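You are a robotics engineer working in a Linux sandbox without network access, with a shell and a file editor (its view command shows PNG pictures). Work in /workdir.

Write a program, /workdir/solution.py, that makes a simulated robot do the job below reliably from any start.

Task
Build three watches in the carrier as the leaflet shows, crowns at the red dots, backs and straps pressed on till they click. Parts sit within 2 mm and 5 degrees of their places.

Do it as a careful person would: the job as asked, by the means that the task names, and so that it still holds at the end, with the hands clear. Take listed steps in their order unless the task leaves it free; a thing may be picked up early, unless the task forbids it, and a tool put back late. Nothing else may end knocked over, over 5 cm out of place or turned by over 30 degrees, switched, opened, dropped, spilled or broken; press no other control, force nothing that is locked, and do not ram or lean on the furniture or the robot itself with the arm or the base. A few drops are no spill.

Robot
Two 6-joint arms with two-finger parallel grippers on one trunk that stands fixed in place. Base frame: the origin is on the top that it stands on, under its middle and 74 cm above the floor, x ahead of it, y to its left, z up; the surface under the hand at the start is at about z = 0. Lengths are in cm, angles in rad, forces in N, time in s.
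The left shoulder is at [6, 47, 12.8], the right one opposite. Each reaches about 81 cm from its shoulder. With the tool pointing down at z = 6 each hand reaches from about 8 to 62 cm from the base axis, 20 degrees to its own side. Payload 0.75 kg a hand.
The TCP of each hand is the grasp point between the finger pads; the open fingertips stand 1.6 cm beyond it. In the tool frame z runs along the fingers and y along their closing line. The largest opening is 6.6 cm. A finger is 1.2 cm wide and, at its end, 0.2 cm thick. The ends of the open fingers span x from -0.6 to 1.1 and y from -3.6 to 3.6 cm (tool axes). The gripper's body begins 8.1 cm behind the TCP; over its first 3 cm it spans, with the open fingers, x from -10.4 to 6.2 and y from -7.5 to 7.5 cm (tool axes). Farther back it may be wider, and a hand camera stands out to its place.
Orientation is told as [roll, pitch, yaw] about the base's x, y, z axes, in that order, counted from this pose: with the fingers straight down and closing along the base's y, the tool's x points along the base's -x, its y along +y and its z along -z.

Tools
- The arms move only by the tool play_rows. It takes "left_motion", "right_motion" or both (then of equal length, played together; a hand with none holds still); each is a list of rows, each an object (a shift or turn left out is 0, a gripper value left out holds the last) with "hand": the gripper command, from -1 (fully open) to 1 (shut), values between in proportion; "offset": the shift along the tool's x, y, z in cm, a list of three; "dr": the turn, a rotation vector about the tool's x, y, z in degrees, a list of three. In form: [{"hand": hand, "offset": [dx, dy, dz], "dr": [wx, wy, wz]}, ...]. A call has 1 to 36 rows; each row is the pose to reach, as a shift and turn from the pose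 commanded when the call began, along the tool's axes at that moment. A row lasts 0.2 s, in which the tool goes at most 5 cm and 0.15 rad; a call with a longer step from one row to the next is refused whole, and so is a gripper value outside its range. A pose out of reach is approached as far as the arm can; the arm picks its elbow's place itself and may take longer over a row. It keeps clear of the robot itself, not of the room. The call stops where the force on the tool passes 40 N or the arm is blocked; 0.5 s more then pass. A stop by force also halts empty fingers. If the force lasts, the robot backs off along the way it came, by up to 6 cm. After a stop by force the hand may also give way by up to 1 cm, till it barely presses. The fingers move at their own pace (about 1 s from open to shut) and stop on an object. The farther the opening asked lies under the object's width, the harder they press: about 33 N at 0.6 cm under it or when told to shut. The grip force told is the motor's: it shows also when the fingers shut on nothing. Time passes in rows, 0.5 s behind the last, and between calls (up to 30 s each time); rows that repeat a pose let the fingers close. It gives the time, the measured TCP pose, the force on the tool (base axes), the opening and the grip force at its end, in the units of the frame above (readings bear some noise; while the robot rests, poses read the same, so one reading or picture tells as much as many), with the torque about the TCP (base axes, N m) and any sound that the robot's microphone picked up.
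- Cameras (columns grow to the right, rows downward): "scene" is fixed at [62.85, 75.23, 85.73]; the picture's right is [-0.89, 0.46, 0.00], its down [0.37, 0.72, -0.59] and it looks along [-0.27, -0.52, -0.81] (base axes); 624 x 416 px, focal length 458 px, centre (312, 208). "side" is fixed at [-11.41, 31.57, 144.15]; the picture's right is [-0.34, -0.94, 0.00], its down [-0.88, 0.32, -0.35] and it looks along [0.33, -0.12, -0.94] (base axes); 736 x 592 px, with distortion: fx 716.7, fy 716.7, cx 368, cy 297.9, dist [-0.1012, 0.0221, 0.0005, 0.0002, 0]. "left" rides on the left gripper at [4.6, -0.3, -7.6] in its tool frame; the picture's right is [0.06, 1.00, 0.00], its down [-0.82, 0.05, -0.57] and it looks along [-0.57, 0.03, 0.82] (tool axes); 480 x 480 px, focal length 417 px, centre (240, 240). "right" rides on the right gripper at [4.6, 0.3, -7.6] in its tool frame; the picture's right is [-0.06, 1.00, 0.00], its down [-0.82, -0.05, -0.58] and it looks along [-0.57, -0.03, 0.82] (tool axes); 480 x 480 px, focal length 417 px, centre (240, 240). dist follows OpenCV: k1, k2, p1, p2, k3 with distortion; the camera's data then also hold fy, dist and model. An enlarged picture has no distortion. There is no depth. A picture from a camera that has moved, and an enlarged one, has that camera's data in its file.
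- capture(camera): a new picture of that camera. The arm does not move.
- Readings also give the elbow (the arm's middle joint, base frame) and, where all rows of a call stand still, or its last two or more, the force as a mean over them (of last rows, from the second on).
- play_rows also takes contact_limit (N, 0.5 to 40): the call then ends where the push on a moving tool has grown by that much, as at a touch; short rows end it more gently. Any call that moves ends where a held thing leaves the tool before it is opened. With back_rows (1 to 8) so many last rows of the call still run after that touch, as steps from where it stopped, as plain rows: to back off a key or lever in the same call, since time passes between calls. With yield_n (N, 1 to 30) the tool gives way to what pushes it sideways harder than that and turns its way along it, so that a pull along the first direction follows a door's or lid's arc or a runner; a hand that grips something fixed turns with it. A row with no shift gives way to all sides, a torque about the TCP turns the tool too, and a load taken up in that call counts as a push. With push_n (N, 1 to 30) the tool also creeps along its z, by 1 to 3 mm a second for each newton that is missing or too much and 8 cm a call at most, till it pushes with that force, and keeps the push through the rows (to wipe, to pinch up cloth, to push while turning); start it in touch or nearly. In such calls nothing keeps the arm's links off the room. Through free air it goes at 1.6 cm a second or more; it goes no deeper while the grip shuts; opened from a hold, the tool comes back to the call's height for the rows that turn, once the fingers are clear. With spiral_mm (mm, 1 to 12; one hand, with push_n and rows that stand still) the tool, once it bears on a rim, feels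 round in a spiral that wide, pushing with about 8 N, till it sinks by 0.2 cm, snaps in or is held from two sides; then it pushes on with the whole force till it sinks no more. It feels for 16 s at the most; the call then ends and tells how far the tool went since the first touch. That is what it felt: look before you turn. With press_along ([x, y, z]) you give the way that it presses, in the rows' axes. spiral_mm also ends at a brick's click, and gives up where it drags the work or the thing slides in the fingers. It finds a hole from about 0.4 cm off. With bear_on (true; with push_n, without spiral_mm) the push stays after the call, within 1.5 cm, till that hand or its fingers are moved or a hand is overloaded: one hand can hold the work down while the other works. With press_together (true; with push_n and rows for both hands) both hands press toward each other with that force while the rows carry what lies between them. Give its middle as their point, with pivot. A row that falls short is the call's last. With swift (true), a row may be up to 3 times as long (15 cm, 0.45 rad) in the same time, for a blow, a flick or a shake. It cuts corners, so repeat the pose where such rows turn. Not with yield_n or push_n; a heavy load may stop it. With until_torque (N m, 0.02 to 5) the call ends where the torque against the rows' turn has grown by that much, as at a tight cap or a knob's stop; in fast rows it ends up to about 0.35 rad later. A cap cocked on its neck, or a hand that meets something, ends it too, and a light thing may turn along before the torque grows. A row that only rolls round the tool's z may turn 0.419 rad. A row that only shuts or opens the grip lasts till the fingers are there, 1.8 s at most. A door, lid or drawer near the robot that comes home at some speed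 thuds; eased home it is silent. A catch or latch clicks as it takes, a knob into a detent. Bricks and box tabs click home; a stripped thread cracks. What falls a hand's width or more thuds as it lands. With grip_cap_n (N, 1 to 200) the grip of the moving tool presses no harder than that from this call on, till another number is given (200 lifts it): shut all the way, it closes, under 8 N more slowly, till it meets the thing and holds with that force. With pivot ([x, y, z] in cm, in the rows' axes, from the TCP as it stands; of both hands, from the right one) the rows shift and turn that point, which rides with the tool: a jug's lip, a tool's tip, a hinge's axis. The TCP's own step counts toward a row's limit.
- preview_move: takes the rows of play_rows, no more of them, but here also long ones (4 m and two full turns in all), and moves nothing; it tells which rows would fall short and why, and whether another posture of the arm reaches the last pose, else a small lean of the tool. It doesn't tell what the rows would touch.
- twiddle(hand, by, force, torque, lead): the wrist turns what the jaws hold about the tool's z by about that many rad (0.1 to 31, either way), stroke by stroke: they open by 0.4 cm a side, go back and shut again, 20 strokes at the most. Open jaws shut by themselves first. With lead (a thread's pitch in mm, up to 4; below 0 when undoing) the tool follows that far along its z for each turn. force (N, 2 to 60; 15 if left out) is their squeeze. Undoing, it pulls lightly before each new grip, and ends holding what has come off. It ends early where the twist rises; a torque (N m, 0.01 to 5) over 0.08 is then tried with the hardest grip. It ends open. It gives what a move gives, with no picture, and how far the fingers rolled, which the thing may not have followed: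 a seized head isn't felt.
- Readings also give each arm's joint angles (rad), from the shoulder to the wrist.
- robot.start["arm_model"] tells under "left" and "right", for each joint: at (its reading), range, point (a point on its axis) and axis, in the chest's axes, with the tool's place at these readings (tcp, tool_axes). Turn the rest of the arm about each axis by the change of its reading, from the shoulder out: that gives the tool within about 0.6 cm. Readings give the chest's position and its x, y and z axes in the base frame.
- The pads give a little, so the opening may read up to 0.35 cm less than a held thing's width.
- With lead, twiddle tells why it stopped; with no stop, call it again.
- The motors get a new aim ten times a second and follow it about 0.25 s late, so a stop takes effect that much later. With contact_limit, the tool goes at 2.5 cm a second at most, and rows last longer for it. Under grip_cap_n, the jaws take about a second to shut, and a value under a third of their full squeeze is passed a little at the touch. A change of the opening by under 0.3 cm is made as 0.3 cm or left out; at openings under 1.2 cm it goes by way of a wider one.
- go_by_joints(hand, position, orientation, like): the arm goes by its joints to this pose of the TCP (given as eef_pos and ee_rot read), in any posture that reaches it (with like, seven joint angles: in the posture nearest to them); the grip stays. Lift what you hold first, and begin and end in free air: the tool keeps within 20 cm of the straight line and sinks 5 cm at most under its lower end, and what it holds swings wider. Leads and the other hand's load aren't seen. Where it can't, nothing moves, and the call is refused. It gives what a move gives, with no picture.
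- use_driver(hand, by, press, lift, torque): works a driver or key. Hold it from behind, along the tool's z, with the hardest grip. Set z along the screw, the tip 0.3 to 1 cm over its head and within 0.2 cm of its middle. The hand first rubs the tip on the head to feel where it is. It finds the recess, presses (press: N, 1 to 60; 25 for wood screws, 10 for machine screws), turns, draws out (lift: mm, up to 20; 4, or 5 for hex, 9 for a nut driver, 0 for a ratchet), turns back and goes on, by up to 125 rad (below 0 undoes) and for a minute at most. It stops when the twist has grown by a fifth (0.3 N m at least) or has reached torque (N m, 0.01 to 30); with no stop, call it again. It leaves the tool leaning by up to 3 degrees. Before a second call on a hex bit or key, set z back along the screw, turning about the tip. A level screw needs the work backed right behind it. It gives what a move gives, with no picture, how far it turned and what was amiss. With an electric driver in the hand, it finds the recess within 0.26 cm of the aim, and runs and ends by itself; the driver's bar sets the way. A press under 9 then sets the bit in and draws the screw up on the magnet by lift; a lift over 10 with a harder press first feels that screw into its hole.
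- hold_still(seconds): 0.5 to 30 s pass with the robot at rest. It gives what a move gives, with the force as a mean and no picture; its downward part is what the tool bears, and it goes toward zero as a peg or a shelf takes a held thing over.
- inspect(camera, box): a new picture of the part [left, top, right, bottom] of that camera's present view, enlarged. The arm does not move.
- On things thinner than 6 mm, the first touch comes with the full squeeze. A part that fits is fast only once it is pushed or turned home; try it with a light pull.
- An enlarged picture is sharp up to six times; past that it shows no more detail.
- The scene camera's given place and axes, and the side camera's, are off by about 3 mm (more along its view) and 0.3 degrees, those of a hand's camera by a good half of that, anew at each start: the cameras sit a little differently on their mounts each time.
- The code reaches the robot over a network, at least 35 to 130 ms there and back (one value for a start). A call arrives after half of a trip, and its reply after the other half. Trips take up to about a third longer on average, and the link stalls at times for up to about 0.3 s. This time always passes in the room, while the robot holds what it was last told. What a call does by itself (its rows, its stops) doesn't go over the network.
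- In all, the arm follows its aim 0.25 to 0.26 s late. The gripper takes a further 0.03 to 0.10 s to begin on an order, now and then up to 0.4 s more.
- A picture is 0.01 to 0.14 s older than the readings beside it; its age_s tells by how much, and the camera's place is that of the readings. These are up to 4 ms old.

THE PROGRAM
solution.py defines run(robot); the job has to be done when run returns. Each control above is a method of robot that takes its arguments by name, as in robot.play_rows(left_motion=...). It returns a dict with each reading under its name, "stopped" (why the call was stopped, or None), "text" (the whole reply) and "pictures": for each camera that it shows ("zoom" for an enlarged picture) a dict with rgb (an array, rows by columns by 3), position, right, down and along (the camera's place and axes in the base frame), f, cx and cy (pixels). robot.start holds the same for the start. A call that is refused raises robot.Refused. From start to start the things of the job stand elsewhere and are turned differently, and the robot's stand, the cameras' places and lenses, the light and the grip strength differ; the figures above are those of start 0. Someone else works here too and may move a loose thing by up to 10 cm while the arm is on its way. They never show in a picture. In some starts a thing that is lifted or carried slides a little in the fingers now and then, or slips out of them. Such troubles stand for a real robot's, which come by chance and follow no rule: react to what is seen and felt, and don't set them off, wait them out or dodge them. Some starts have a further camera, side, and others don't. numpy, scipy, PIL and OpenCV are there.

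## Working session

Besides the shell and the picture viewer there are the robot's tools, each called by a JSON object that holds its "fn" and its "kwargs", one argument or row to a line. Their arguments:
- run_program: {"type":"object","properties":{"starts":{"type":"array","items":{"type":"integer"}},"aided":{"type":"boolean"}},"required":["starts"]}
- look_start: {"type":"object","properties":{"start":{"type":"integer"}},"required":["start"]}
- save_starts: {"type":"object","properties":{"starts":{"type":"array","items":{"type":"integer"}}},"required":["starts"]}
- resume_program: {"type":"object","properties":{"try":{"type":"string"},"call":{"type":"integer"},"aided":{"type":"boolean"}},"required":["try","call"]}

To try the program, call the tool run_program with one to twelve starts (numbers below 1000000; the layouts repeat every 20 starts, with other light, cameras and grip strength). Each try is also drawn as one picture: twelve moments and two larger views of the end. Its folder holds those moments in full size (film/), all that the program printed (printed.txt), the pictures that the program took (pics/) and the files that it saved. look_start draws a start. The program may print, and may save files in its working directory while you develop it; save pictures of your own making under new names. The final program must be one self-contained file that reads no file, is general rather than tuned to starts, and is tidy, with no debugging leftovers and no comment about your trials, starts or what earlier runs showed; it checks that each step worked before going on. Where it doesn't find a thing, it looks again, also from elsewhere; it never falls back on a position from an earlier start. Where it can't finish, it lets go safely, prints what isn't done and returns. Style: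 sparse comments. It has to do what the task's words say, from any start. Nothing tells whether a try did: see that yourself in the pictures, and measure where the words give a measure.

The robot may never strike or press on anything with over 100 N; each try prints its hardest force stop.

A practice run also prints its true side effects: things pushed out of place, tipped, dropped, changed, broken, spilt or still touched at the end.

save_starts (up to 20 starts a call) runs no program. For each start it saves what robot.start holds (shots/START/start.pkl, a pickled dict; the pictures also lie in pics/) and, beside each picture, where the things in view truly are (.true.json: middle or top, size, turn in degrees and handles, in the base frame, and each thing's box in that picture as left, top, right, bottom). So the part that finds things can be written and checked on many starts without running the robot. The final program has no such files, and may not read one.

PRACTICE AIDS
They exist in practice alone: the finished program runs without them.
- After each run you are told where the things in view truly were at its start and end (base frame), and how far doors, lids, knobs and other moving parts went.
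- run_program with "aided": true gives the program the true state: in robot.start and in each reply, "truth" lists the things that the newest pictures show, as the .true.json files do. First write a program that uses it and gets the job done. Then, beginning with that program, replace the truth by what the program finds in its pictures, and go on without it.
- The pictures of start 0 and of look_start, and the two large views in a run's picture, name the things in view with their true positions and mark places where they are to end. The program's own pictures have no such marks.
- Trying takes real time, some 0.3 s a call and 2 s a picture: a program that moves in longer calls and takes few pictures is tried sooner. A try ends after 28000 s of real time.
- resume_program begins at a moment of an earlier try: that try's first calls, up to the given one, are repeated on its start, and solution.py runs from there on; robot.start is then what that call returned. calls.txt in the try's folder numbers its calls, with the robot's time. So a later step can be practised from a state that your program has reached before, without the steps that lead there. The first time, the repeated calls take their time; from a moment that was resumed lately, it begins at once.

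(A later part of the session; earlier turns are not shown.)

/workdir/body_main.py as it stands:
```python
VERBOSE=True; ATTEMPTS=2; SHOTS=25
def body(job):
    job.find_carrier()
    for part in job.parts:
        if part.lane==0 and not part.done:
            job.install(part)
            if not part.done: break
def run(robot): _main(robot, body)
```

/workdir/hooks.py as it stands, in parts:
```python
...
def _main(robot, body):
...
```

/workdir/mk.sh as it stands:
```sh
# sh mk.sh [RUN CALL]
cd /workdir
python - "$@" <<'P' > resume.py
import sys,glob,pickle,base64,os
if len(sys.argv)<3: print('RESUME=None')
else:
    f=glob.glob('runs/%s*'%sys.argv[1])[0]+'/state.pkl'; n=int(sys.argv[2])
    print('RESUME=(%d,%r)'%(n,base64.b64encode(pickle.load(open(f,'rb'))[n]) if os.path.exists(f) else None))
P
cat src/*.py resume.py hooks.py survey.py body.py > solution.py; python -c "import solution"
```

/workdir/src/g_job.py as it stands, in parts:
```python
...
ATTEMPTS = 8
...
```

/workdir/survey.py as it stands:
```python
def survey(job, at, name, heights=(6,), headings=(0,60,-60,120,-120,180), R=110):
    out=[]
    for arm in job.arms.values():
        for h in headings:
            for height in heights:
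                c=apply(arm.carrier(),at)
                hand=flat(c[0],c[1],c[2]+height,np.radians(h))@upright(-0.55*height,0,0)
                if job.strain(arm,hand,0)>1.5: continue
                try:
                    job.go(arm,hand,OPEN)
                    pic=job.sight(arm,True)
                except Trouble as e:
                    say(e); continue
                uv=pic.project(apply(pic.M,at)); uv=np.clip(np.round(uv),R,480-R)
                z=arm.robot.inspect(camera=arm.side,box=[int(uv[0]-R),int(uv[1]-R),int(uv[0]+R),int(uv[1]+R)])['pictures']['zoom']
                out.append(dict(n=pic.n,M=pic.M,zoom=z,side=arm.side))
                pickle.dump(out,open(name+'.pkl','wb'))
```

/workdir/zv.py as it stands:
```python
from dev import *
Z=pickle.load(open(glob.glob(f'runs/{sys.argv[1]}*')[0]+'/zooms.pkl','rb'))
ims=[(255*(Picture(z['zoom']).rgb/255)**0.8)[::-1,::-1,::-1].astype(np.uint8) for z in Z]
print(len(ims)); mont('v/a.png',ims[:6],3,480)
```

```bash
cd /workdir && cut -c1-200 runs/033*/log.txt | grep -v 'fit p[0-9]* carrier' | head -100
```

```text
[ 244 c169]   guess [ 36.81 -22.38   1.39 -79.16]
[ 248 c171] FOUND buckle strap of the white watch [ 36.23 -22.04   1.09 -78.67] p2
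[ 251 c173]     fit p3 buckle share 1.00 n 155 err 0.15 moved [-0.18 -0.16 -0.14] [0.1 0.1 0.3]
[ 253 c174]    fingers 3.20 -> 3.24 0.1 [ 33.22 -22.67   4.42  11.12]
[ 257 c178]     fit p4 buckle share 1.00 n 165 err 0.25 moved [-0.02 -0.02  0.01] [0.3 0.1 0.1]
[ 257 c178]   servo True p4 [ 0.13 -0.03 -0.01] [ 0.2 -0.  -0.3] r 36
[ 259 c180]     fit p5 buckle share 0.99 n 167 err 0.37 moved [0.01 0.02 0.01] [0.2 0.  0. ]
[ 259 c180]   servo True p5 [ 0.06 -0.06 -0.04] [-0.1  0.1  0. ] r 36
[ 261 c181]    fingers 0.00 -> 2.14 8.9 [ 33.01 -22.51   1.13  11.7 ]
[ 262 c182]  picked buckle strap of the white watch right heading 90 lean 0 opening 2.14 8.0 [ 0.04  0.   -0.04] [-0.  -0.1 -0. ]
[ 266 c184]     fit p6 buckle share 1.00 n 88 err 0.30 moved [ 0.03 -0.01  0.01] [-0.   0.2 -0.4]
[ 268 c186]     fit p7 buckle share 1.00 n 71 err 0.31 moved [-0. -0.  0.] [-0.2  0.  -0. ]
[ 268 c186]   servo True p7 [ 0.03 -0.01  0.06] [-0.  -0.2 -0.1] r 50
[ 270 c188]     fit p8 buckle share 1.00 n 75 err 0.33 moved [ 0.   -0.   -0.01] [-0.  0.  0.]
[ 270 c188]   servo True p8 [-0.01 -0.04  0.05] [ 0.1  0.  -0.1] r 50
[ 272 c189]    fingers 2.94 -> 2.93 0.1 [25.2  -0.7   2.22 -0.13]
[ 275 c192]     fit p9 case share 1.00 n 39 err 0.28 moved [-0.02 -0.01  0.  ] [-0.   0.   0.3]
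[ 275 c192]     fit p9 buckle share 1.00 n 133 err 0.23 moved [ 0.   -0.01  0.03] [ 0.9 -0.  -0.1]
[ 275 c192]  seen p9 [ 0.04 -0.01  0.03] [ 0.9  0.1 -0.6] True
[ 275 c192]  put seat
[ 280 c196]   servo True p11 [-0.01 -0.06  0.11] [-0.1 -0.   0.1] r 51
[ 283 c198]    press [1.2, 7.2, 15.8] [27.39 -0.68  2.33 -0.12]
[ 285 c199]    EVENT  ['heard: snap']
[ 285 c199]    press [1.4, 3.6, 17.2] [27.44 -0.73  2.3  -0.01]
[ 286 c200]    press [-4.1, -9.1, -2.7] [27.47 -0.69  2.5  -0.12]
[ 290 c203]     fit p12 case share 0.99 n 43 err 0.45 moved [ 0.01 -0.05 -0.  ] [-0.  -0.  -0.2]
[ 290 c203]     fit p12 buckle share 1.00 n 90 err 0.07 moved [-0.04 -0.   -0.04] [ 0.6 -0.  -0.3]
[ 290 c203]  seen p12 [ 0.    0.05 -0.01] [ 1.5  0.1 -0.7] True
[ 290 c203]  pressed buckle strap of the white watch True
[ 290 c203] INSTALL buckle strap of the white watch True real 40
[ 290 c203]   guess [ 28.3  -28.4    0.71 -78.44]
[ 294 c205] FOUND holed strap of the white watch [ 28.   -28.32   0.98 -78.59] p13
[ 297 c207]     fit p14 holed share 1.00 n 290 err 0.22 moved [-0.02  0.05 -0.02] [-0.6 -0.3  0.3]
[ 299 c208]    fingers 3.20 -> 3.22 0.1 [ 29.77 -28.01   4.23  11.4 ]
[ 301 c210]     fit p15 holed share 1.00 n 283 err 0.23 moved [-0.03 -0.   -0.01] [-0.1  0.1  0.1]
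[ 301 c210]   servo True p15 [ 0.06 -0.05 -0.04] [ 0.3 -0.1  0.3] r 31
[ 302 c212]     fit p16 holed share 1.00 n 281 err 0.20 moved [ 0.03 -0.02 -0.01] [0.1 0.1 0. ]
[ 302 c212]   servo True p16 [ 0.03 -0.14  0.07] [-0.3  0.1  0.2] r 30
[ 304 c213]    fingers 0.00 -> 2.14 8.9 [ 29.87 -27.91   1.25  11.98]
[ 306 c214]  picked holed strap of the white watch right heading 90 lean 6 opening 2.14 8.5 [ 0.01 -0.    0.07] [-0.  -0.1 -0. ]
[ 310 c216]     fit p17 holed share 0.98 n 240 err 0.31 moved [ 0.03 -0.06  0.02] [-0.3 -0.2  0.6]
[ 313 c218]     fit p18 holed share 1.00 n 199 err 0.14 moved [-0.   -0.06  0.02] [0.1 0.2 0. ]
[ 317 c222]     fit p19 holed share 1.00 n 200 err 0.14 moved [-0.   -0.01  0.02] [-0.1  0.1 -0. ]
[ 322 c226]     fit p20 holed share 1.00 n 199 err 0.13 moved [-0. -0.  0.] [-0.   0.1 -0. ]
[ 326 c230]     fit p21 holed share 1.00 n 199 err 0.13 moved [-0.  0.  0.] [-0.   0.1 -0. ]
[ 326 c230]   servo False p21 [ 0.09 -0.    0.11] [-0.1  0.2  0.4] r 55
[ 328 c232]     fit p22 holed share 1.00 n 193 err 0.16 moved [-0.    0.   -0.01] [ 0.  0. -0.]
[ 328 c232]   servo True p22 [0.02 0.   0.1 ] [ 0.2  0.  -0.1] r 55
[ 330 c233]    fingers 2.94 -> 2.93 0.0 [34.78 -0.59  2.31 -1.37]
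[ 333 c236]     fit p23 case share 1.00 n 50 err 0.27 moved [ 0.    0.04 -0.  ] [0. 0. 0.]
[ 333 c236]     fit p23 holed share 1.00 n 172 err 0.18 moved [ 0.   -0.03  0.12] [-0.8 -0.3 -0.4]
[ 333 c236]  seen p23 [ 0.01 -0.05  0.12] [-0.8 -0.  -0.5] True
[ 333 c236]  put seat
[ 338 c240]   servo True p25 [0.03 0.05 0.17] [ 0.1 -0.6 -0.2] r 54
[ 341 c242]    press [0.0, -1.5, 8.1] [33.78 -0.54  2.5  -1.07]
[ 342 c243]    press [5.3, 8.2, 15.7] [33.81 -0.61  2.43 -1.08]
[ 344 c244]    press [6.1, 10.0, 21.3] [33.78 -0.66  2.34 -1.18]
[ 345 c245]    press [2.3, 0.7, 21.8] [33.78 -0.66  2.35 -1.18]
[ 347 c246]    press [11.0, 17.9, 33.1] [33.78 -0.68  2.34 -1.46]
[ 348 c247]    press [-4.6, -8.3, -3.0] [33.84 -0.54  2.62 -1.16]
[ 352 c250]     fit p26 case share 0.97 n 60 err 0.26 moved [-0.02  0.03 -0.  ] [ 0.  0. -0.]
[ 352 c250]     fit p26 holed share 1.00 n 144 err 0.17 moved [-0.01 -0.    0.05] [-0.2  0.1 -0. ]
[ 352 c250]  seen p26 [ 0.02 -0.08  0.17] [-1.   0.  -0.5] True
[ 352 c250]  pressed holed strap of the white watch False
[ 352 c250] INSTALL holed strap of the white watch False real 89
```

```bash
cd /workdir && cat > body.py <<'E'
VERBOSE=True; ATTEMPTS=1; SHOTS=25
def body(job):
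    survey(job,(0,0,0.5),'zooms',heights=(6,),headings=(0,70,-70,110,-110,180),R=130)
def run(robot): _main(robot, body)
E
sh mk.sh 033_start25 250
```

```text
(no output)
```

{"fn": "resume_program", "kwargs": {
  "try": "033_start25",
  "call": 250,
  "aided": true
}}

```text
start 25: the program ran to its end; ended at 405 s after 30 calls; force stops 0; side effects: none; picture: runs/034_start25/film.png
truly, at the start (base frame, cm): black watch case middle [30.9, 50.4, 0.5], turned 108.0 degrees; framed main board middle [41.9, 35.4, 1.5], turned -82.0 degrees; silver watch cell middle [34.4, 34.3, 1.5], turned -82.0 degrees; white watch case middle [26.1, 21.3, 0.5], turned 179.0 degrees; framed main board middle [42.9, 27.9, 1.5], turned -82.0 degrees; silver watch cell middle [35.4, 26.9, 1.5], turned -82.0 degrees; pink watch case middle [21.3, 33.3, 0.5], turned -114.0 degrees; framed main board middle [44.0, 20.5, 1.5], turned -82.0 degrees; silver watch cell middle [36.4, 19.5, 1.5], turned -82.0 degrees; black back cover middle [23.1, -43.4, 1.6], turned -78.0 degrees; black buckle strap middle [35.0, -40.3, 1.4], turned -78.0 degrees; black holed strap middle [37.2, -44.5, 1.3], turned -78.0 degrees; white back cover middle [20.0, -28.7, 1.6], turned -78.0 degrees; white buckle strap middle [31.2, -22.3, 1.4], turned -78.0 degrees; white holed strap middle [33.4, -26.5, 1.3], turned -78.0 degrees; pink back cover middle [21.6, -36.1, 1.6], turned -78.0 degrees
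truly, at the end (base frame, cm): black watch case middle [30.9, 50.4, 0.5], turned 108.0 degrees; framed main board middle [41.9, 35.4, 1.5], turned -82.0 degrees; silver watch cell middle [34.4, 34.3, 1.5], turned -82.0 degrees; white watch case middle [30.0, -0.1, 1.9], turned -90.0 degrees; silver watch cell middle [35.4, 26.9, 1.5], turned -82.0 degrees; pink watch case middle [21.3, 33.3, 0.5], turned -114.0 degrees; framed main board middle [44.0, 20.5, 1.5], turned -82.0 degrees; black back cover middle [23.1, -43.4, 1.6], turned -78.0 degrees; black buckle strap middle [35.0, -40.3, 1.4], turned -78.0 degrees; black holed strap middle [37.2, -44.5, 1.3], turned -78.0 degrees; white back cover middle [30.0, 0.0, 2.6], turned -90.0 degrees; white buckle strap middle [23.1, 0.0, 2.2], turned -91.0 degrees; white holed strap middle [38.3, -0.1, 2.1], turned -90.0 degrees; pink back cover middle [21.6, -36.1, 1.6], turned -78.0 degrees; pink buckle strap middle [33.1, -31.3, 1.4], turned -78.0 degrees; pink holed strap middle [35.3, -35.5, 1.3], turned -78.0 degrees
real 100.24751496315002
```

```bash
cd /workdir && python zv.py 034
```

```text
8
```

View /workdir/v/a.png

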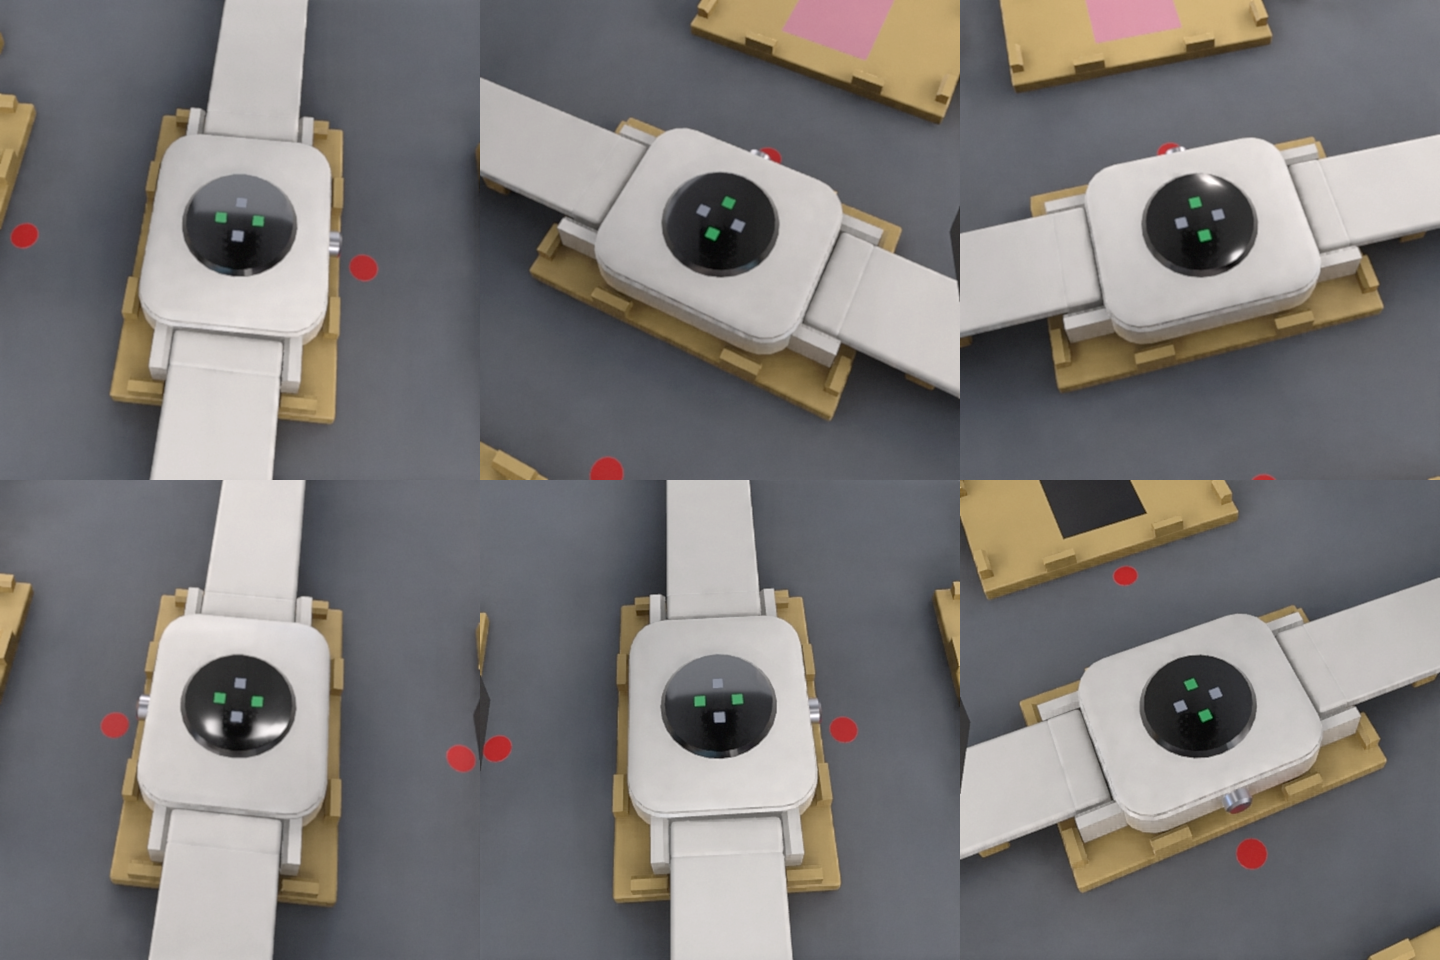

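```bash
cd /workdir && cp body_main.py body.py && wc -l src/*.py *.py && cat src/g_job.py
```

```text
   122 src/a_geom.py
   212 src/b_view.py
   103 src/c_parts.py
   169 src/c_search.py
    50 src/d_kin.py
   246 src/e_arm.py
   531 src/g_job.py
    24 an1.py
     7 an10.py
    12 an11.py
    21 an12.py
    12 an13.py
     9 an14.py
    16 an15.py
    10 an2.py
    15 an3.py
    11 an4.py
    14 an5.py
     9 an6.py
    16 an7.py
    12 an8.py
    11 an9.py
     8 body.py
     8 body_main.py
    98 bundle.py
    10 dbg.py
    26 dev.py
    28 geo.py
   123 hooks.py
    20 kin.py
    34 lib0.py
    11 mont.py
    10 ov.py
    14 plot.py
     1 resume.py
    57 shapefit.py
    67 shapes_p.py
  1578 solution.py
    17 survey.py
     6 t1.py
    14 t10.py
    26 t2.py
    12 t3.py
     9 t4.py
    12 t5.py
     6 t6.py
    12 t7.py
    26 t8.py
     8 t9.py
    39 td.py
    19 truth.py
     4 zv.py
  3935 total


# ---------------------------------------------------------------- the job

class Kind:
    """How a kind of part is handled. Heights at the seat count from the seated pose."""

    def __init__(self, side, ground, z, base, seat, grip, turns, width, room, squeeze, entry, release):
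        self.side, self.ground, self.z = side, ground, z
        self.base, self.seat = base, pose(seat)
        self.grip, self.turns = grip, np.radians(turns)
        self.width, self.room, self.squeeze = width, room, squeeze
        self.entry, self.release = entry, release


KINDS = {
    'case': Kind('left', 'mat', 0.0, None, (0, 0, 0.035), (0, 0, 0.58), (0, 180), 4.6, 1.0, 10, 0.36, (-0.1, 0.15)),
    'board': Kind('left', 'tray', 1.3, 'case', (0, 0, 0.325), (0, -0.35, 0.12), (90, -90), 2.6, 0.32, 8, 0.75, (0.45, 0.78)),
    'cell': Kind('left', 'tray', 1.3, 'board', (0, -0.35, 0.12), (0, 0, 0.17), (90, -90), 2.1, 0.9, 6, 0.3, (-0.1, 0.24)),
    'back': Kind('right', 'tray', 1.3, 'case', (0, 0, 0.78), (0, 0, 0.12), (180, 0, 90), 4.5, 0.9, 8, 0.3, (0.0, 0.3)),
    'buckle': Kind('right', 'tray', 1.0, 'case', (0, -2.35, 0.325), (0, -3.1, 0.25), (90,), 2.2, 1.0, 10, 0.63, (-0.1, 0.4)),
    'holed': Kind('right', 'tray', 1.0, 'case', (0, 2.35, 0.325), (0, 1.8, 0.25), (90,), 2.2, 1.0, 10, 0.63, (-0.1, 0.4)),
}
PRESSED = {'back': (0, 0, 0.6), 'buckle': (0, -0.8, 0.6), 'holed': (0, 0.8, 0.6)}
ENLARGED = {'cell': ((0, 0, 0.4), 3.2)}
SPARE = {'case': (-9, 8.6), 'board': (-10, -6.5, 8.6), 'cell': (-10, -6.5, 8.6), 'back': (-9.8, -6.5, 8.6),
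         'buckle': (-3.3, 14.5), 'holed': (-12.2, 2.8)}
VIEWS = {'left': [(38, 20, 0), (36, 44, 0), (17, 14, -90), (17, 33, -150), (53, 42, 0), (30, 58, 40), (26, 28, 0),
                  (29, 3, 0), (14, 0, -90), (46, 30, 0), (20, 64, 90)],
         'right': [(27, -24, 0), (28, -44, 0), (22, -33, 30), (36, -34, 0), (36, -50, 0), (24, -14, 0), (34, -16, 0),
                   (20, -48, 60), (20, -24, 60), (28, -60, -30), (29, -3, 0)]}
BODY = np.array([[x, k * y, -z] for k in (-1, 1)
                 for x, y, z in ((-10.6, 3, 10), (-10.6, 3, 16), (-2.5, 7.5, 10), (2.5, 7.5, 10), (6.5, 2.5, 10))])
CARRY = 5.5
ATTEMPTS = 8
DEV = None


def leaning(hand, degrees):
    return hand @ pose(R=turn([0, -np.radians(degrees), 0]))


def heading_of(hand):
    return np.arctan2(-hand[0, 1], hand[1, 1])


class Part:
    def __init__(self, name, lane, tint):
        self.name, self.kind, self.lane = name, KINDS[name], lane
        self.tint = tint if tints_of(name)[0] else None
        self.label = '%s of the %s watch' % (name + ' strap' * (name in ('buckle', 'holed')), tint)
        self.shape = shape_of(name, self.tint)
        self.at = self.last = self.base = None
        self.done = False

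    @property
    def seat(self):
        return (pose((self.lane, 0, 0)) if self.base is None else self.base.at) @ self.kind.seat

    def grips(self):
        for k, yaw in enumerate(self.kind.turns):
            for lean in (0, 6, -6, 12, -12, 18, -18):
                yield leaning(upright(*self.kind.grip, yaw), lean), 0.1 * k + (lean / 19) ** 2

    def width(self, grip):
        return 3.8 if self.name == 'back' and abs(grip[0, 1]) > 0.7 else self.kind.width

    def fault(self):
        """How far it is from its seat: sideways, in height, in tilt and in yaw."""
        off = inv(self.seat) @ self.at
        return norm(off[:2, 3]), off[2, 3], norm(turn_of(off)[:2]), abs(yaw_of(off))


class Job:
    def __init__(self, robot):
        self.arms = {side: Arm(robot, side) for side in ('left', 'right')}
        self.parts, self.shots, self.gone = [], [], []
        self.carrier = self.shape = None
        self.fresh = {side: list(views) for side, views in VIEWS.items()}

    def other(self, arm):
        return self.arms['right' if arm.side == 'left' else 'left']

    # ------------------------------------------------------------ moving about

    def hazard(self, arm, hand):
        """How far the gripper's body would come into the room of the leaflet, the pole or the arm's own foot."""
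        x, y, z = apply(hand, BODY).T
        depth = [6 - np.hypot(x, y), 11 - norm(np.c_[x, y] - arm.chain.shoulder[:2], axis=1)]
        if self.carrier is not None:
            depth.append(np.minimum(x - self.carrier[0, 3] - 21.5 - 0.55 * z, 36 - np.abs(y)) / 3)
        return max(0, np.max(depth))

    def strain(self, arm, hand, rise=3.0):
        """How awkward a hand pose is for an arm."""
        q = arm.joints_for(hand) if arm.span(hand) < 67 else None
        if q is None or (rise and arm.joints_for(lifted(hand, rise)) is None):
            return np.inf
        return (5 * max(0, 1.25 - q[2]) ** 2 + 12 * max(0, 0.9 - q[2]) + 4 * max(0, abs(q[5]) - 2.7)
                + self.hazard(arm, hand))

    def park(self, arm):
        if not arm.parked:
            self.go(arm, upright(26, 42 * arm.sign, 20), alone=False)
            arm.parked = True

    def go(self, arm, goal, opening=None, height=CARRY, alone=True):
        if alone:
            self.park(self.other(arm))
        if self.carrier is not None and (norm(apart(arm.hand, goal)[:3]) > 12 or norm(apart(arm.hand, goal)[3:]) > 0.6):
            # Beside the leaflet the hand comes and goes without turning.
            for T in (arm.hand, goal):
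                if T[0, 3] > self.carrier[0, 3] + 18:
                    via = pose((self.carrier[0, 3] + 11, T[1, 3] + 3 * arm.sign, max(T[2, 3], height)), T[:3, :3])
                    if arm.joints_for(via) is not None:
                        arm.travel(via, height, opening)
        arm.travel(goal, height, opening)

    def view(self, arm, x, y, heading, height):
        """The best hand pose from which to look at a place, or None."""
        options = []
        for swing in np.radians([0, 30, -30, 60, -60, 90, -90, 135, -135, 180]):
            for lean in (0, 12):
                back = (0.38 + 0.025 * lean) * height
                hand = leaning(flat(x, y, height, heading + swing) @ upright(-back, 0, 0), lean)
                options.append((self.strain(arm, hand, 0) + 0.8 * abs(swing) + lean / 30, hand))
            if min(cost for cost, _ in options) < 0.8 * abs(swing) + 0.3:
                break
        cost, hand = min(options, key=lambda option: option[0])
        return hand if cost < 8 else None

    def shoot(self, arm, x, y, heading, height=23.0):
        hand = self.view(arm, x, y, heading, height)
        if hand is None:
            return None
        self.go(arm, hand, OPEN)
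        pic = arm.look()
        pic.found, pic.arm = {}, arm
        self.shots.append(pic)
        return pic

    # ------------------------------------------------------------ the carrier

    def find_carrier(self):
        plain = shape_of('carrier', ('other',) * 3)
        labels = [[], [], []]
        for arm in (self.arms['right'], self.arms['left']):
            places = [(30, 3 * arm.sign), (30, 14 * arm.sign), (22, 5 * arm.sign), (38, 5 * arm.sign), (30, -6 * arm.sign)]
            if self.carrier is not None:
                places.insert(0, apply(self.carrier, (-4 * arm.sign, 0, 0))[:2])
            for x, y in places:
                pic = self.shoot(arm, x, y, 0.0, 19.0)
                nests = detect(pic, 'nest', 'plate', 1.4, -np.pi / 2) if pic else []
                fits = [fit(pic, plain, inv(pic.eye) @ T @ pose((-lane, 0, 0)), [1, 1, 1, 0.06, 0.06, 0.06], pic.blocked,
                            reach=16) for _, T, _ in nests[:2] for lane in LANES]
                best = max(fits, key=lambda f: f.count * f.share, default=None)
                if best is not None and best.share > 0.7:
                    self.carrier = arm.learn(pic, best.M)
                    arm.note_carrier(self.carrier)
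                    for seen, lane in zip(labels, LANES):
                        like = Likeness(pic, [(shape_of('nest', 'pink'), best.M @ pose((lane, 0, 0)))] + pic.blocked)
                        if like.shown > 0.5 and 'pink' in like.colours:
                            seen.append((like.rosy['pink'], like.colours['pink'].sum() / like.colours['gold'].sum()))
                    if arm.side == 'right' or all(labels):
                        break
        if not (all(labels) and all(arm.carriers for arm in self.arms.values())):
            raise Trouble('the carrier was not found')
        rosy, light = np.array([np.max(seen, 0) for seen in labels]).T
        pink = rosy.argmax()
        black = min((k for k in range(3) if k != pink), key=lambda k: light[k])
        self.prepare(tuple('pink' if k == pink else 'black' if k == black else 'white' for k in range(3)))

    def prepare(self, tints):
        self.tints, self.shape = tints, shape_of('carrier', tints)
        # Pink goes first, since in a glare it may pass for white.
        for name, kind in KINDS.items():
            for k in sorted(range(3), key=lambda k: tints[k] != 'pink'):
                part = Part(name, LANES[k], tints[k])
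                part.base = next((p for p in self.parts if p.lane == part.lane and p.name == kind.base), None)
                self.parts.append(part)

    def scene(self, arm, pic, M, but=None):
        """All that a picture shows, with the carrier at M."""
        things = [(p.shape, M @ p.at) for p in self.parts if p.at is not None and p is not but]
        if arm.held not in (None, but):
            things.append((arm.held.shape, arm.mount @ arm.grasp))
        return things + [(self.shape, M)] * (but is not self) + pic.blocked

    def sight(self, arm, rough=False):
        """Look at the carrier and at what the hand holds; gives the picture, with the carrier's pose in it."""
        pic = arm.look()
        M = inv(pic.eye) @ arm.carrier()
        if rough:
            for slide in (30, 60):
                f = fit(pic, self.shape, M, [1, 1, 1, 0.06, 0.06, 0.06], self.scene(arm, pic, M, self), slide=slide, reach=16)
                if f.share > 0.6:
                    break
            M = f.M
        if arm.held:
            self.check_grasp(arm, pic, self.scene(arm, pic, M, arm.held))
        f = fit(pic, self.shape, M, [1, 1, 1, 0.03, 0.03, 0.03], self.scene(arm, pic, M, self), slide=8, reach=5.5)
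        if f.share < 0.6 or f.count < 40:
            raise Trouble('the carrier is not where it was')
        arm.note_carrier(arm.learn(pic, f.M))
        pic.M = f.M
        return pic

    def locate(self, arm, pic, part, M, doubt, others, ground, slide):
        """Fit a part that is expected at M in the picture, or within slide px of that."""
        reach = 5.5 if slide < 12 else 11
        if part.name in ENLARGED:
            middle, size = ENLARGED[part.name]
            at = apply(M, middle)
            zoom = arm.enlarge(pic, at, size + 2 * slide * at[2] / pic.f)
            pic, slide, reach = zoom, slide * zoom.f / pic.f, 1.5 * reach
        return fit(pic, part.shape, M, doubt, others, ground, slide, reach)

    def check_grasp(self, arm, pic, others):
        part = arm.held
        for slide, doubt in ((10, 1), (40, 4)):
            f = self.locate(arm, pic, part, arm.mount @ arm.grasp, np.array([0.15] * 3 + [0.025] * 3) * doubt, others,
                            'plate', slide)
            if f.share > 0.6:
                arm.grasp = inv(arm.mount) @ f.M
                return
        raise Trouble('the %s is not in the fingers as it was' % part.label)

    def measure(self, arm, pic, part, doubt, slide=8):
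        """Fit a part that lies on the carrier; says whether it showed."""
        f = self.locate(arm, pic, part, pic.M @ part.at, doubt, self.scene(arm, pic, pic.M, part), 'plate', slide)
        if f.share > 0.6 and f.count > 25:
            part.at = inv(pic.M) @ f.M
            return True
        return False

    def shift_watch(self, arm, pic, lane):
        """The case has some play in its nest, and what is in it goes along."""
        case, *inside = [p for p in self.parts if p.lane == lane and p.done]
        before = case.at
        if self.measure(arm, pic, case, [0.1, 0.1, 0.003, 0.001, 0.001, 0.02]):
            for part in inside:
                part.at = case.at @ inv(before) @ part.at

    # ------------------------------------------------------------ finding a part

    def sightings(self, pic, part, wide=False):
        heading = None if wide or part.name == 'case' else yaw_of(self.carrier)
        key = part.name, wide
        if key not in pic.found:
            grounds = (('mat', 0.0), ('tray', 1.1)) if wide else ((part.kind.ground, part.kind.z),)
            pic.found[key] = [s for ground, z in grounds for s in detect(pic, part.name, ground, z, heading)]
        age = self.shots.index(pic)
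        taken = [xy for name, xy, when in self.gone if name == part.name and when > age]
        taken += [(pic.arm.carrier() @ p.at)[:2, 3] for p in self.parts if p.name == part.name and p.done]
        for tint, T, _ in pic.found[key]:
            printed = part.name != 'case' and T[0, 3] > self.carrier[0, 3] + 21 and abs(T[1, 3]) < 40
            if tint == part.tint and not printed and all(norm(T[:2, 3] - xy) > 3 for xy in taken):
                T = flat(*T[:3, 3], yaw_of(T))
                if part.name == 'back' and abs(wrap(yaw_of(T) - yaw_of(self.carrier))) > np.pi / 2:
                    T = T @ flat(yaw=np.pi)
                yield T

    def guesses(self, part):
        """Where the part may lie: as seen before, else as seen in new pictures, at last from all sides."""
        side = part.kind.side
        if part.last is None:
            for pic in self.shots[::-1]:
                if pic.arm.side == side:
                    yield from self.sightings(pic, part)
        while part.last is None and self.fresh[side]:
            x, y, heading = self.fresh[side].pop(0)
            pic = self.shoot(self.arms[side], x, y, np.radians(heading))
            if pic:
                yield from self.sightings(pic, part)
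        views = [(arm, x, y, np.radians(h)) for arm in self.arms.values() for x, y, h in VIEWS[arm.side]]
        if part.last is None:
            views.sort(key=lambda v: v[0].side != side)
        else:
            views.sort(key=lambda v: norm(v[1:3] - part.last))
            arm = min(self.arms.values(), key=lambda arm: norm(part.last - arm.chain.shoulder[:2]))
            views[:0] = [(arm, *part.last, h) for h in np.radians([0, 70, -70])]
        for arm, x, y, heading in views:
            pic = self.shoot(arm, x, y, heading + 0.25, 20.0)
            if pic:
                yield from self.sightings(pic, part)
                yield from self.sightings(pic, part, wide=True)

    def find(self, part):
        """The pose of a part, checked from close by."""
        for guess in self.guesses(part):
            plan = self.plan(part, lambda arm: guess)
            if plan is None:
                continue
            arm, grip, _ = plan
            middle = apply(guess, bounds(part.name).mean(0))
            self.gone.append((part.name, guess[:2, 3], len(self.shots)))
            pic = self.shoot(arm, *middle[:2], heading_of(guess @ grip), 13.0)
            if pic:
                for wide in (False, True):
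                    seen = sorted(self.sightings(pic, part, wide), key=lambda T: norm(apart(T, guess)[:2]))
                    if seen:
                        self.gone.append((part.name, seen[0][:2, 3], len(self.shots)))
                        at = inv(arm.carrier()) @ seen[0]
                        if abs(at[0, 3]) < 13 and -13 < at[1, 3] < 15:
                            part.at = at
                            self.go(arm, lifted(seen[0] @ grip, 3.0), OPEN)
                            self.inspect(arm, part, True)
                            return None
                        return seen[0]
            if part.tint:
                part.last = middle[:2]
        raise Trouble('the %s was not found' % part.label)

    # ------------------------------------------------------------ planning

    def on_carrier(self, arm, at):
        return arm.carrier(self.carrier @ at) @ at

    def spare_places(self, part):
        taken = [p.at[:2, 3] for p in self.parts if p.at is not None and not p.done and p is not part]
        spots = [pose((x, y, PLATE)) for x in (-4, 4) for y in SPARE[part.name]]
        return [T for T in spots if all(norm(T[:2, 3] - xy) > 7 for xy in taken)]

    def best_grip(self, arm, part, poses):
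        best = np.inf, None
        for grip, cost in part.grips():
            for T in poses:
                if cost < best[0]:
                    cost += self.strain(arm, T @ grip)
            if cost < best[0]:
                best = cost, grip
        return best

    def plan(self, part, where):
        """The arm and the grip for a part that lies at where(arm), and the spare place, if it cannot go to its seat."""
        options = []
        for arm in self.arms.values():
            cost, grip = self.best_grip(arm, part, [where(arm), self.on_carrier(arm, part.seat)])
            options.append((cost, arm, grip, None))
        if min(option[0] for option in options) > 1.2:
            for spot in self.spare_places(part):
                for arm in self.arms.values():
                    cost, grip = self.best_grip(arm, part, [where(arm), self.on_carrier(arm, spot)])
                    for second in self.arms.values() if cost < 20 else ():
                        more = self.best_grip(second, part, [self.on_carrier(second, T) for T in (spot, part.seat)])[0]
                        options.append((cost + more + (1.2 if part.at is None else 4), arm, grip, spot))
        cost, *plan = min(options, key=lambda option: option[0])
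        return plan if cost < 30 else None

    # ------------------------------------------------------------ handling

    def servo(self, arm, observe, goal, across, low, high, tries=4, learn=True):
        """Move until a look shows the hand at goal(): within across sideways, and between low and high over it."""
        for _ in range(tries):
            arm.settle(goal(), across * 0.7, min(-low, high) * 0.7, 3 if learn else 1, learn)
            observe()
            point = arm.grasp if arm.held else np.eye(4)
            miss = apart(goal() @ point, arm.hand @ point)
            if norm(miss[:2]) < across and low < miss[2] < high and abs(miss[5]) < 0.025 and norm(miss[3:5]) < 0.05:
                return True
        return False

    def pick(self, arm, part, grip, T):
        """Take a part that lies about at T."""
        kind, width = part.kind, part.width(grip)
        where = [T]

        def observe(rough=False):
            if part.at is not None:
                pic = self.sight(arm, rough)
                if not self.measure(arm, pic, part, [0.2, 0.2, 0.05, 0.02, 0.02, 0.05], 15 if rough else 8):
                    part.at, part.last = None, where[0][:2, 3]
                    raise Trouble('the %s is not where it was put' % part.label)
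                where[0] = arm.carrier() @ part.at
                return
            pic = arm.look()
            tilt = 0.04 if rough else 0.015
            f = self.locate(arm, pic, part, inv(pic.eye) @ where[0], [1, 1, 1, tilt, tilt, 0.1], pic.blocked,
                            kind.ground, 35 if rough else 10)
            if f.share < 0.55:
                raise Trouble('the %s is not where it was seen' % part.label)
            where[0] = arm.learn(pic, f.M)

        part.last = T[:2, 3]
        clear = bounds(part.name)[1, 2] - kind.grip[2] + 0.35
        self.go(arm, lifted(T @ grip, 3.0), min(OPEN, width + 2.5))
        observe(True)
        arm.fingers(width + kind.room)
        close = min(0.15, kind.room / 4)
        if not self.servo(arm, observe, lambda: lifted(where[0] @ grip, clear), close, -0.25, 0.4):
            raise Trouble('the hand did not come to rest over the %s' % part.label)
        sink = 0.08 if part.name == 'board' else 0
        if not self.servo(arm, observe, lambda: lifted(where[0] @ grip, -sink), close + 0.12, -0.2, 0.1 + sink, 3, False):
            raise Trouble('the fingers did not get down round the %s' % part.label)
        grasp = inv(arm.hand) @ where[0]
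        arm.fingers(0, grip_cap_n=kind.squeeze)
        if abs(arm.opening - width + 0.1) > 0.3:
            arm.fingers(width + kind.room)
            raise Trouble('the fingers missed the %s' % part.label)
        square = np.zeros(6)
        square[1] = -(grasp @ grip)[1, 3]
        square[[3, 5]] = -turn_of(grasp @ grip)[[0, 2]]
        arm.held, arm.grasp, part.at = part, step_pose(square) @ grasp, None
        if DEV: DEV(self, arm)
        arm.step(lifted(arm.hand, 1.5), False)
        if DEV: DEV(self, arm)

    def put(self, arm, spot):
        """Set the held part into its seat, or onto a spare place of the carrier."""
        part, kind = arm.held, arm.held.kind
        entry, (low, high) = (kind.entry, kind.release) if spot is None else (1.0, (-0.15, 0.15))
        width = arm.opening

        def goal(height):
            at = part.seat if spot is None else spot
            return lifted(self.on_carrier(arm, at), height) @ inv(arm.grasp)

        self.go(arm, goal(3.0))
        self.sight(arm, True)
        across = 0.07 if spot is None else 0.2
        aim = (low + high) / 2
        for attempt in range(4):
            self.servo(arm, lambda: self.sight(arm), lambda: goal(entry + 0.35), across, -0.25, 0.3)
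            if self.servo(arm, lambda: self.sight(arm), lambda: goal(aim), across + 0.08, low - aim, high - aim, 2, False):
                break
        else:
            raise Trouble('the %s did not go down into its place' % part.label)
        at = inv(arm.carrier()) @ arm.hand @ arm.grasp
        inside = spot is None and part.name in ('board', 'cell')
        arm.fingers(width + (0.32 if inside else 0.8))
        if inside and part.name == 'board':
            # The open fingers would lift the case; they close again over the board, which has dropped into it.
            arm.fingers(width - 0.4)
            if arm.opening > width - 0.15:
                arm.fingers(0)
                raise Trouble('the %s did not drop into the case' % part.label)
        at[2, 3] = (part.seat if spot is None else spot)[2, 3]
        part.at, arm.held = at, None
        arm.step(lifted(arm.hand, 1.5), False)
        self.inspect(arm, part)

    def inspect(self, arm, part, rough=False):
        """Look at a part that was let go."""
        here = arm.hand
        back = 4.0 if part.name == 'holed' else 1.0
        hand = flat(0, 0, 2.0) @ pose(-back * np.array([np.cos(heading_of(here)), np.sin(heading_of(here)), 0])) @ here
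        self.go(arm, hand if arm.joints_for(hand) is not None else here, OPEN, 0)
        pic = self.sight(arm, rough)
        if part.base:
            self.shift_watch(arm, pic, part.lane)
        if not (self.measure(arm, pic, part, [0.2, 0.2, 0.2, 0.05, 0.05, 0.05])
                or self.measure(arm, pic, part, [0.5, 0.5, 0.4, 0.2, 0.2, 0.2], 30)):
            part.at, part.last = None, here[:2, 3]
            raise Trouble('the %s is not where it was let go' % part.label)
        if self.near_seat(part) and part.name not in PRESSED:
            part.at = flat(*part.at[:2, 3], part.seat[2, 3], yaw_of(part.at))
            self.measure(arm, pic, part, [0.2, 0.2, 0.005, 0.002, 0.002, 0.05])

    def press(self, part):
        """Press a back or a strap home with the shut fingers."""
        options = [(self.strain(arm, self.on_carrier(arm, part.seat) @ hand) + (lean / 15) ** 2 + arm.parked
                    + 0.2 * abs(wrap(heading_of(self.carrier @ hand) - heading_of(arm.hand))), arm, hand)
                   for arm in self.arms.values() for yaw in part.kind.turns for lean in (0, 6, -6, 12, -12)
                   for hand in [leaning(upright(*PRESSED[part.name], yaw), lean)]]
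        _, arm, hand = min(options, key=lambda option: option[0])

        def goal(height):
            return lifted(self.on_carrier(arm, part.seat) @ hand, height)

        self.go(arm, goal(2.5), 0, 4.5)
        self.sight(arm, True)
        self.servo(arm, lambda: self.sight(arm), lambda: goal(0.7), 0.1, -0.25, 0.3, 3)
        arm.step(goal(-0.05), False)
        clicked = arm.press()
        self.free(arm)
        arm.step(goal(1.5), False)
        self.inspect(arm, part)
        return clicked

    def free(self, arm):
        """Get the hand back into free air after a stop."""
        if arm.sent is None:
            for _ in range(4):
                if arm.hand[2, 3] > 4.5:
                    break
                arm.send([np.r_[arm.hand[2, :3] * k, 0, 0, 0] for k in (0.7, 1.4, 2.1, 2.1)])
            arm.anchor()

    def install(self, part):
        for attempt in range(ATTEMPTS):
            try:
                T = self.find(part) if part.at is None else None
                if part.at is None or not self.near_seat(part):
                    where = lambda arm: self.on_carrier(arm, part.at) if T is None else T
                    plan = self.plan(part, where)
                    if plan is None:
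                        raise Trouble('the %s is out of reach' % part.label)
                    arm, grip, spot = plan
                    self.pick(arm, part, grip, where(arm))
                    self.put(arm, spot)
                if self.near_seat(part) and (part.name not in PRESSED or self.press(part)):
                    part.done = True
                    return
            except Trouble as trouble:
                print(trouble)
                self.recover(part)

    def near_seat(self, part):
        side, height, tilt, yaw = part.fault()
        if part.name in PRESSED:
            return side < 0.16 and height < 0.45 and yaw < 0.07
        return side < 0.17 and height < 0.14 and tilt < 0.06 and yaw < 0.07

    def recover(self, part):
        for arm in self.arms.values():
            if not arm.parked:
                self.free(arm)
                arm.step(lifted(arm.hand, 1.5), False)
            if arm.held:
                arm.fingers(0)
                if arm.opening > 1.0:
                    raise SystemError('holding')
                arm.held, part.last = None, arm.hand[:2, 3]

    def run(self):
        self.find_carrier()
        for part in self.parts:
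            if part.base is None or part.base.done:
                self.install(part)
        for arm in self.arms.values():
            self.park(arm)
```

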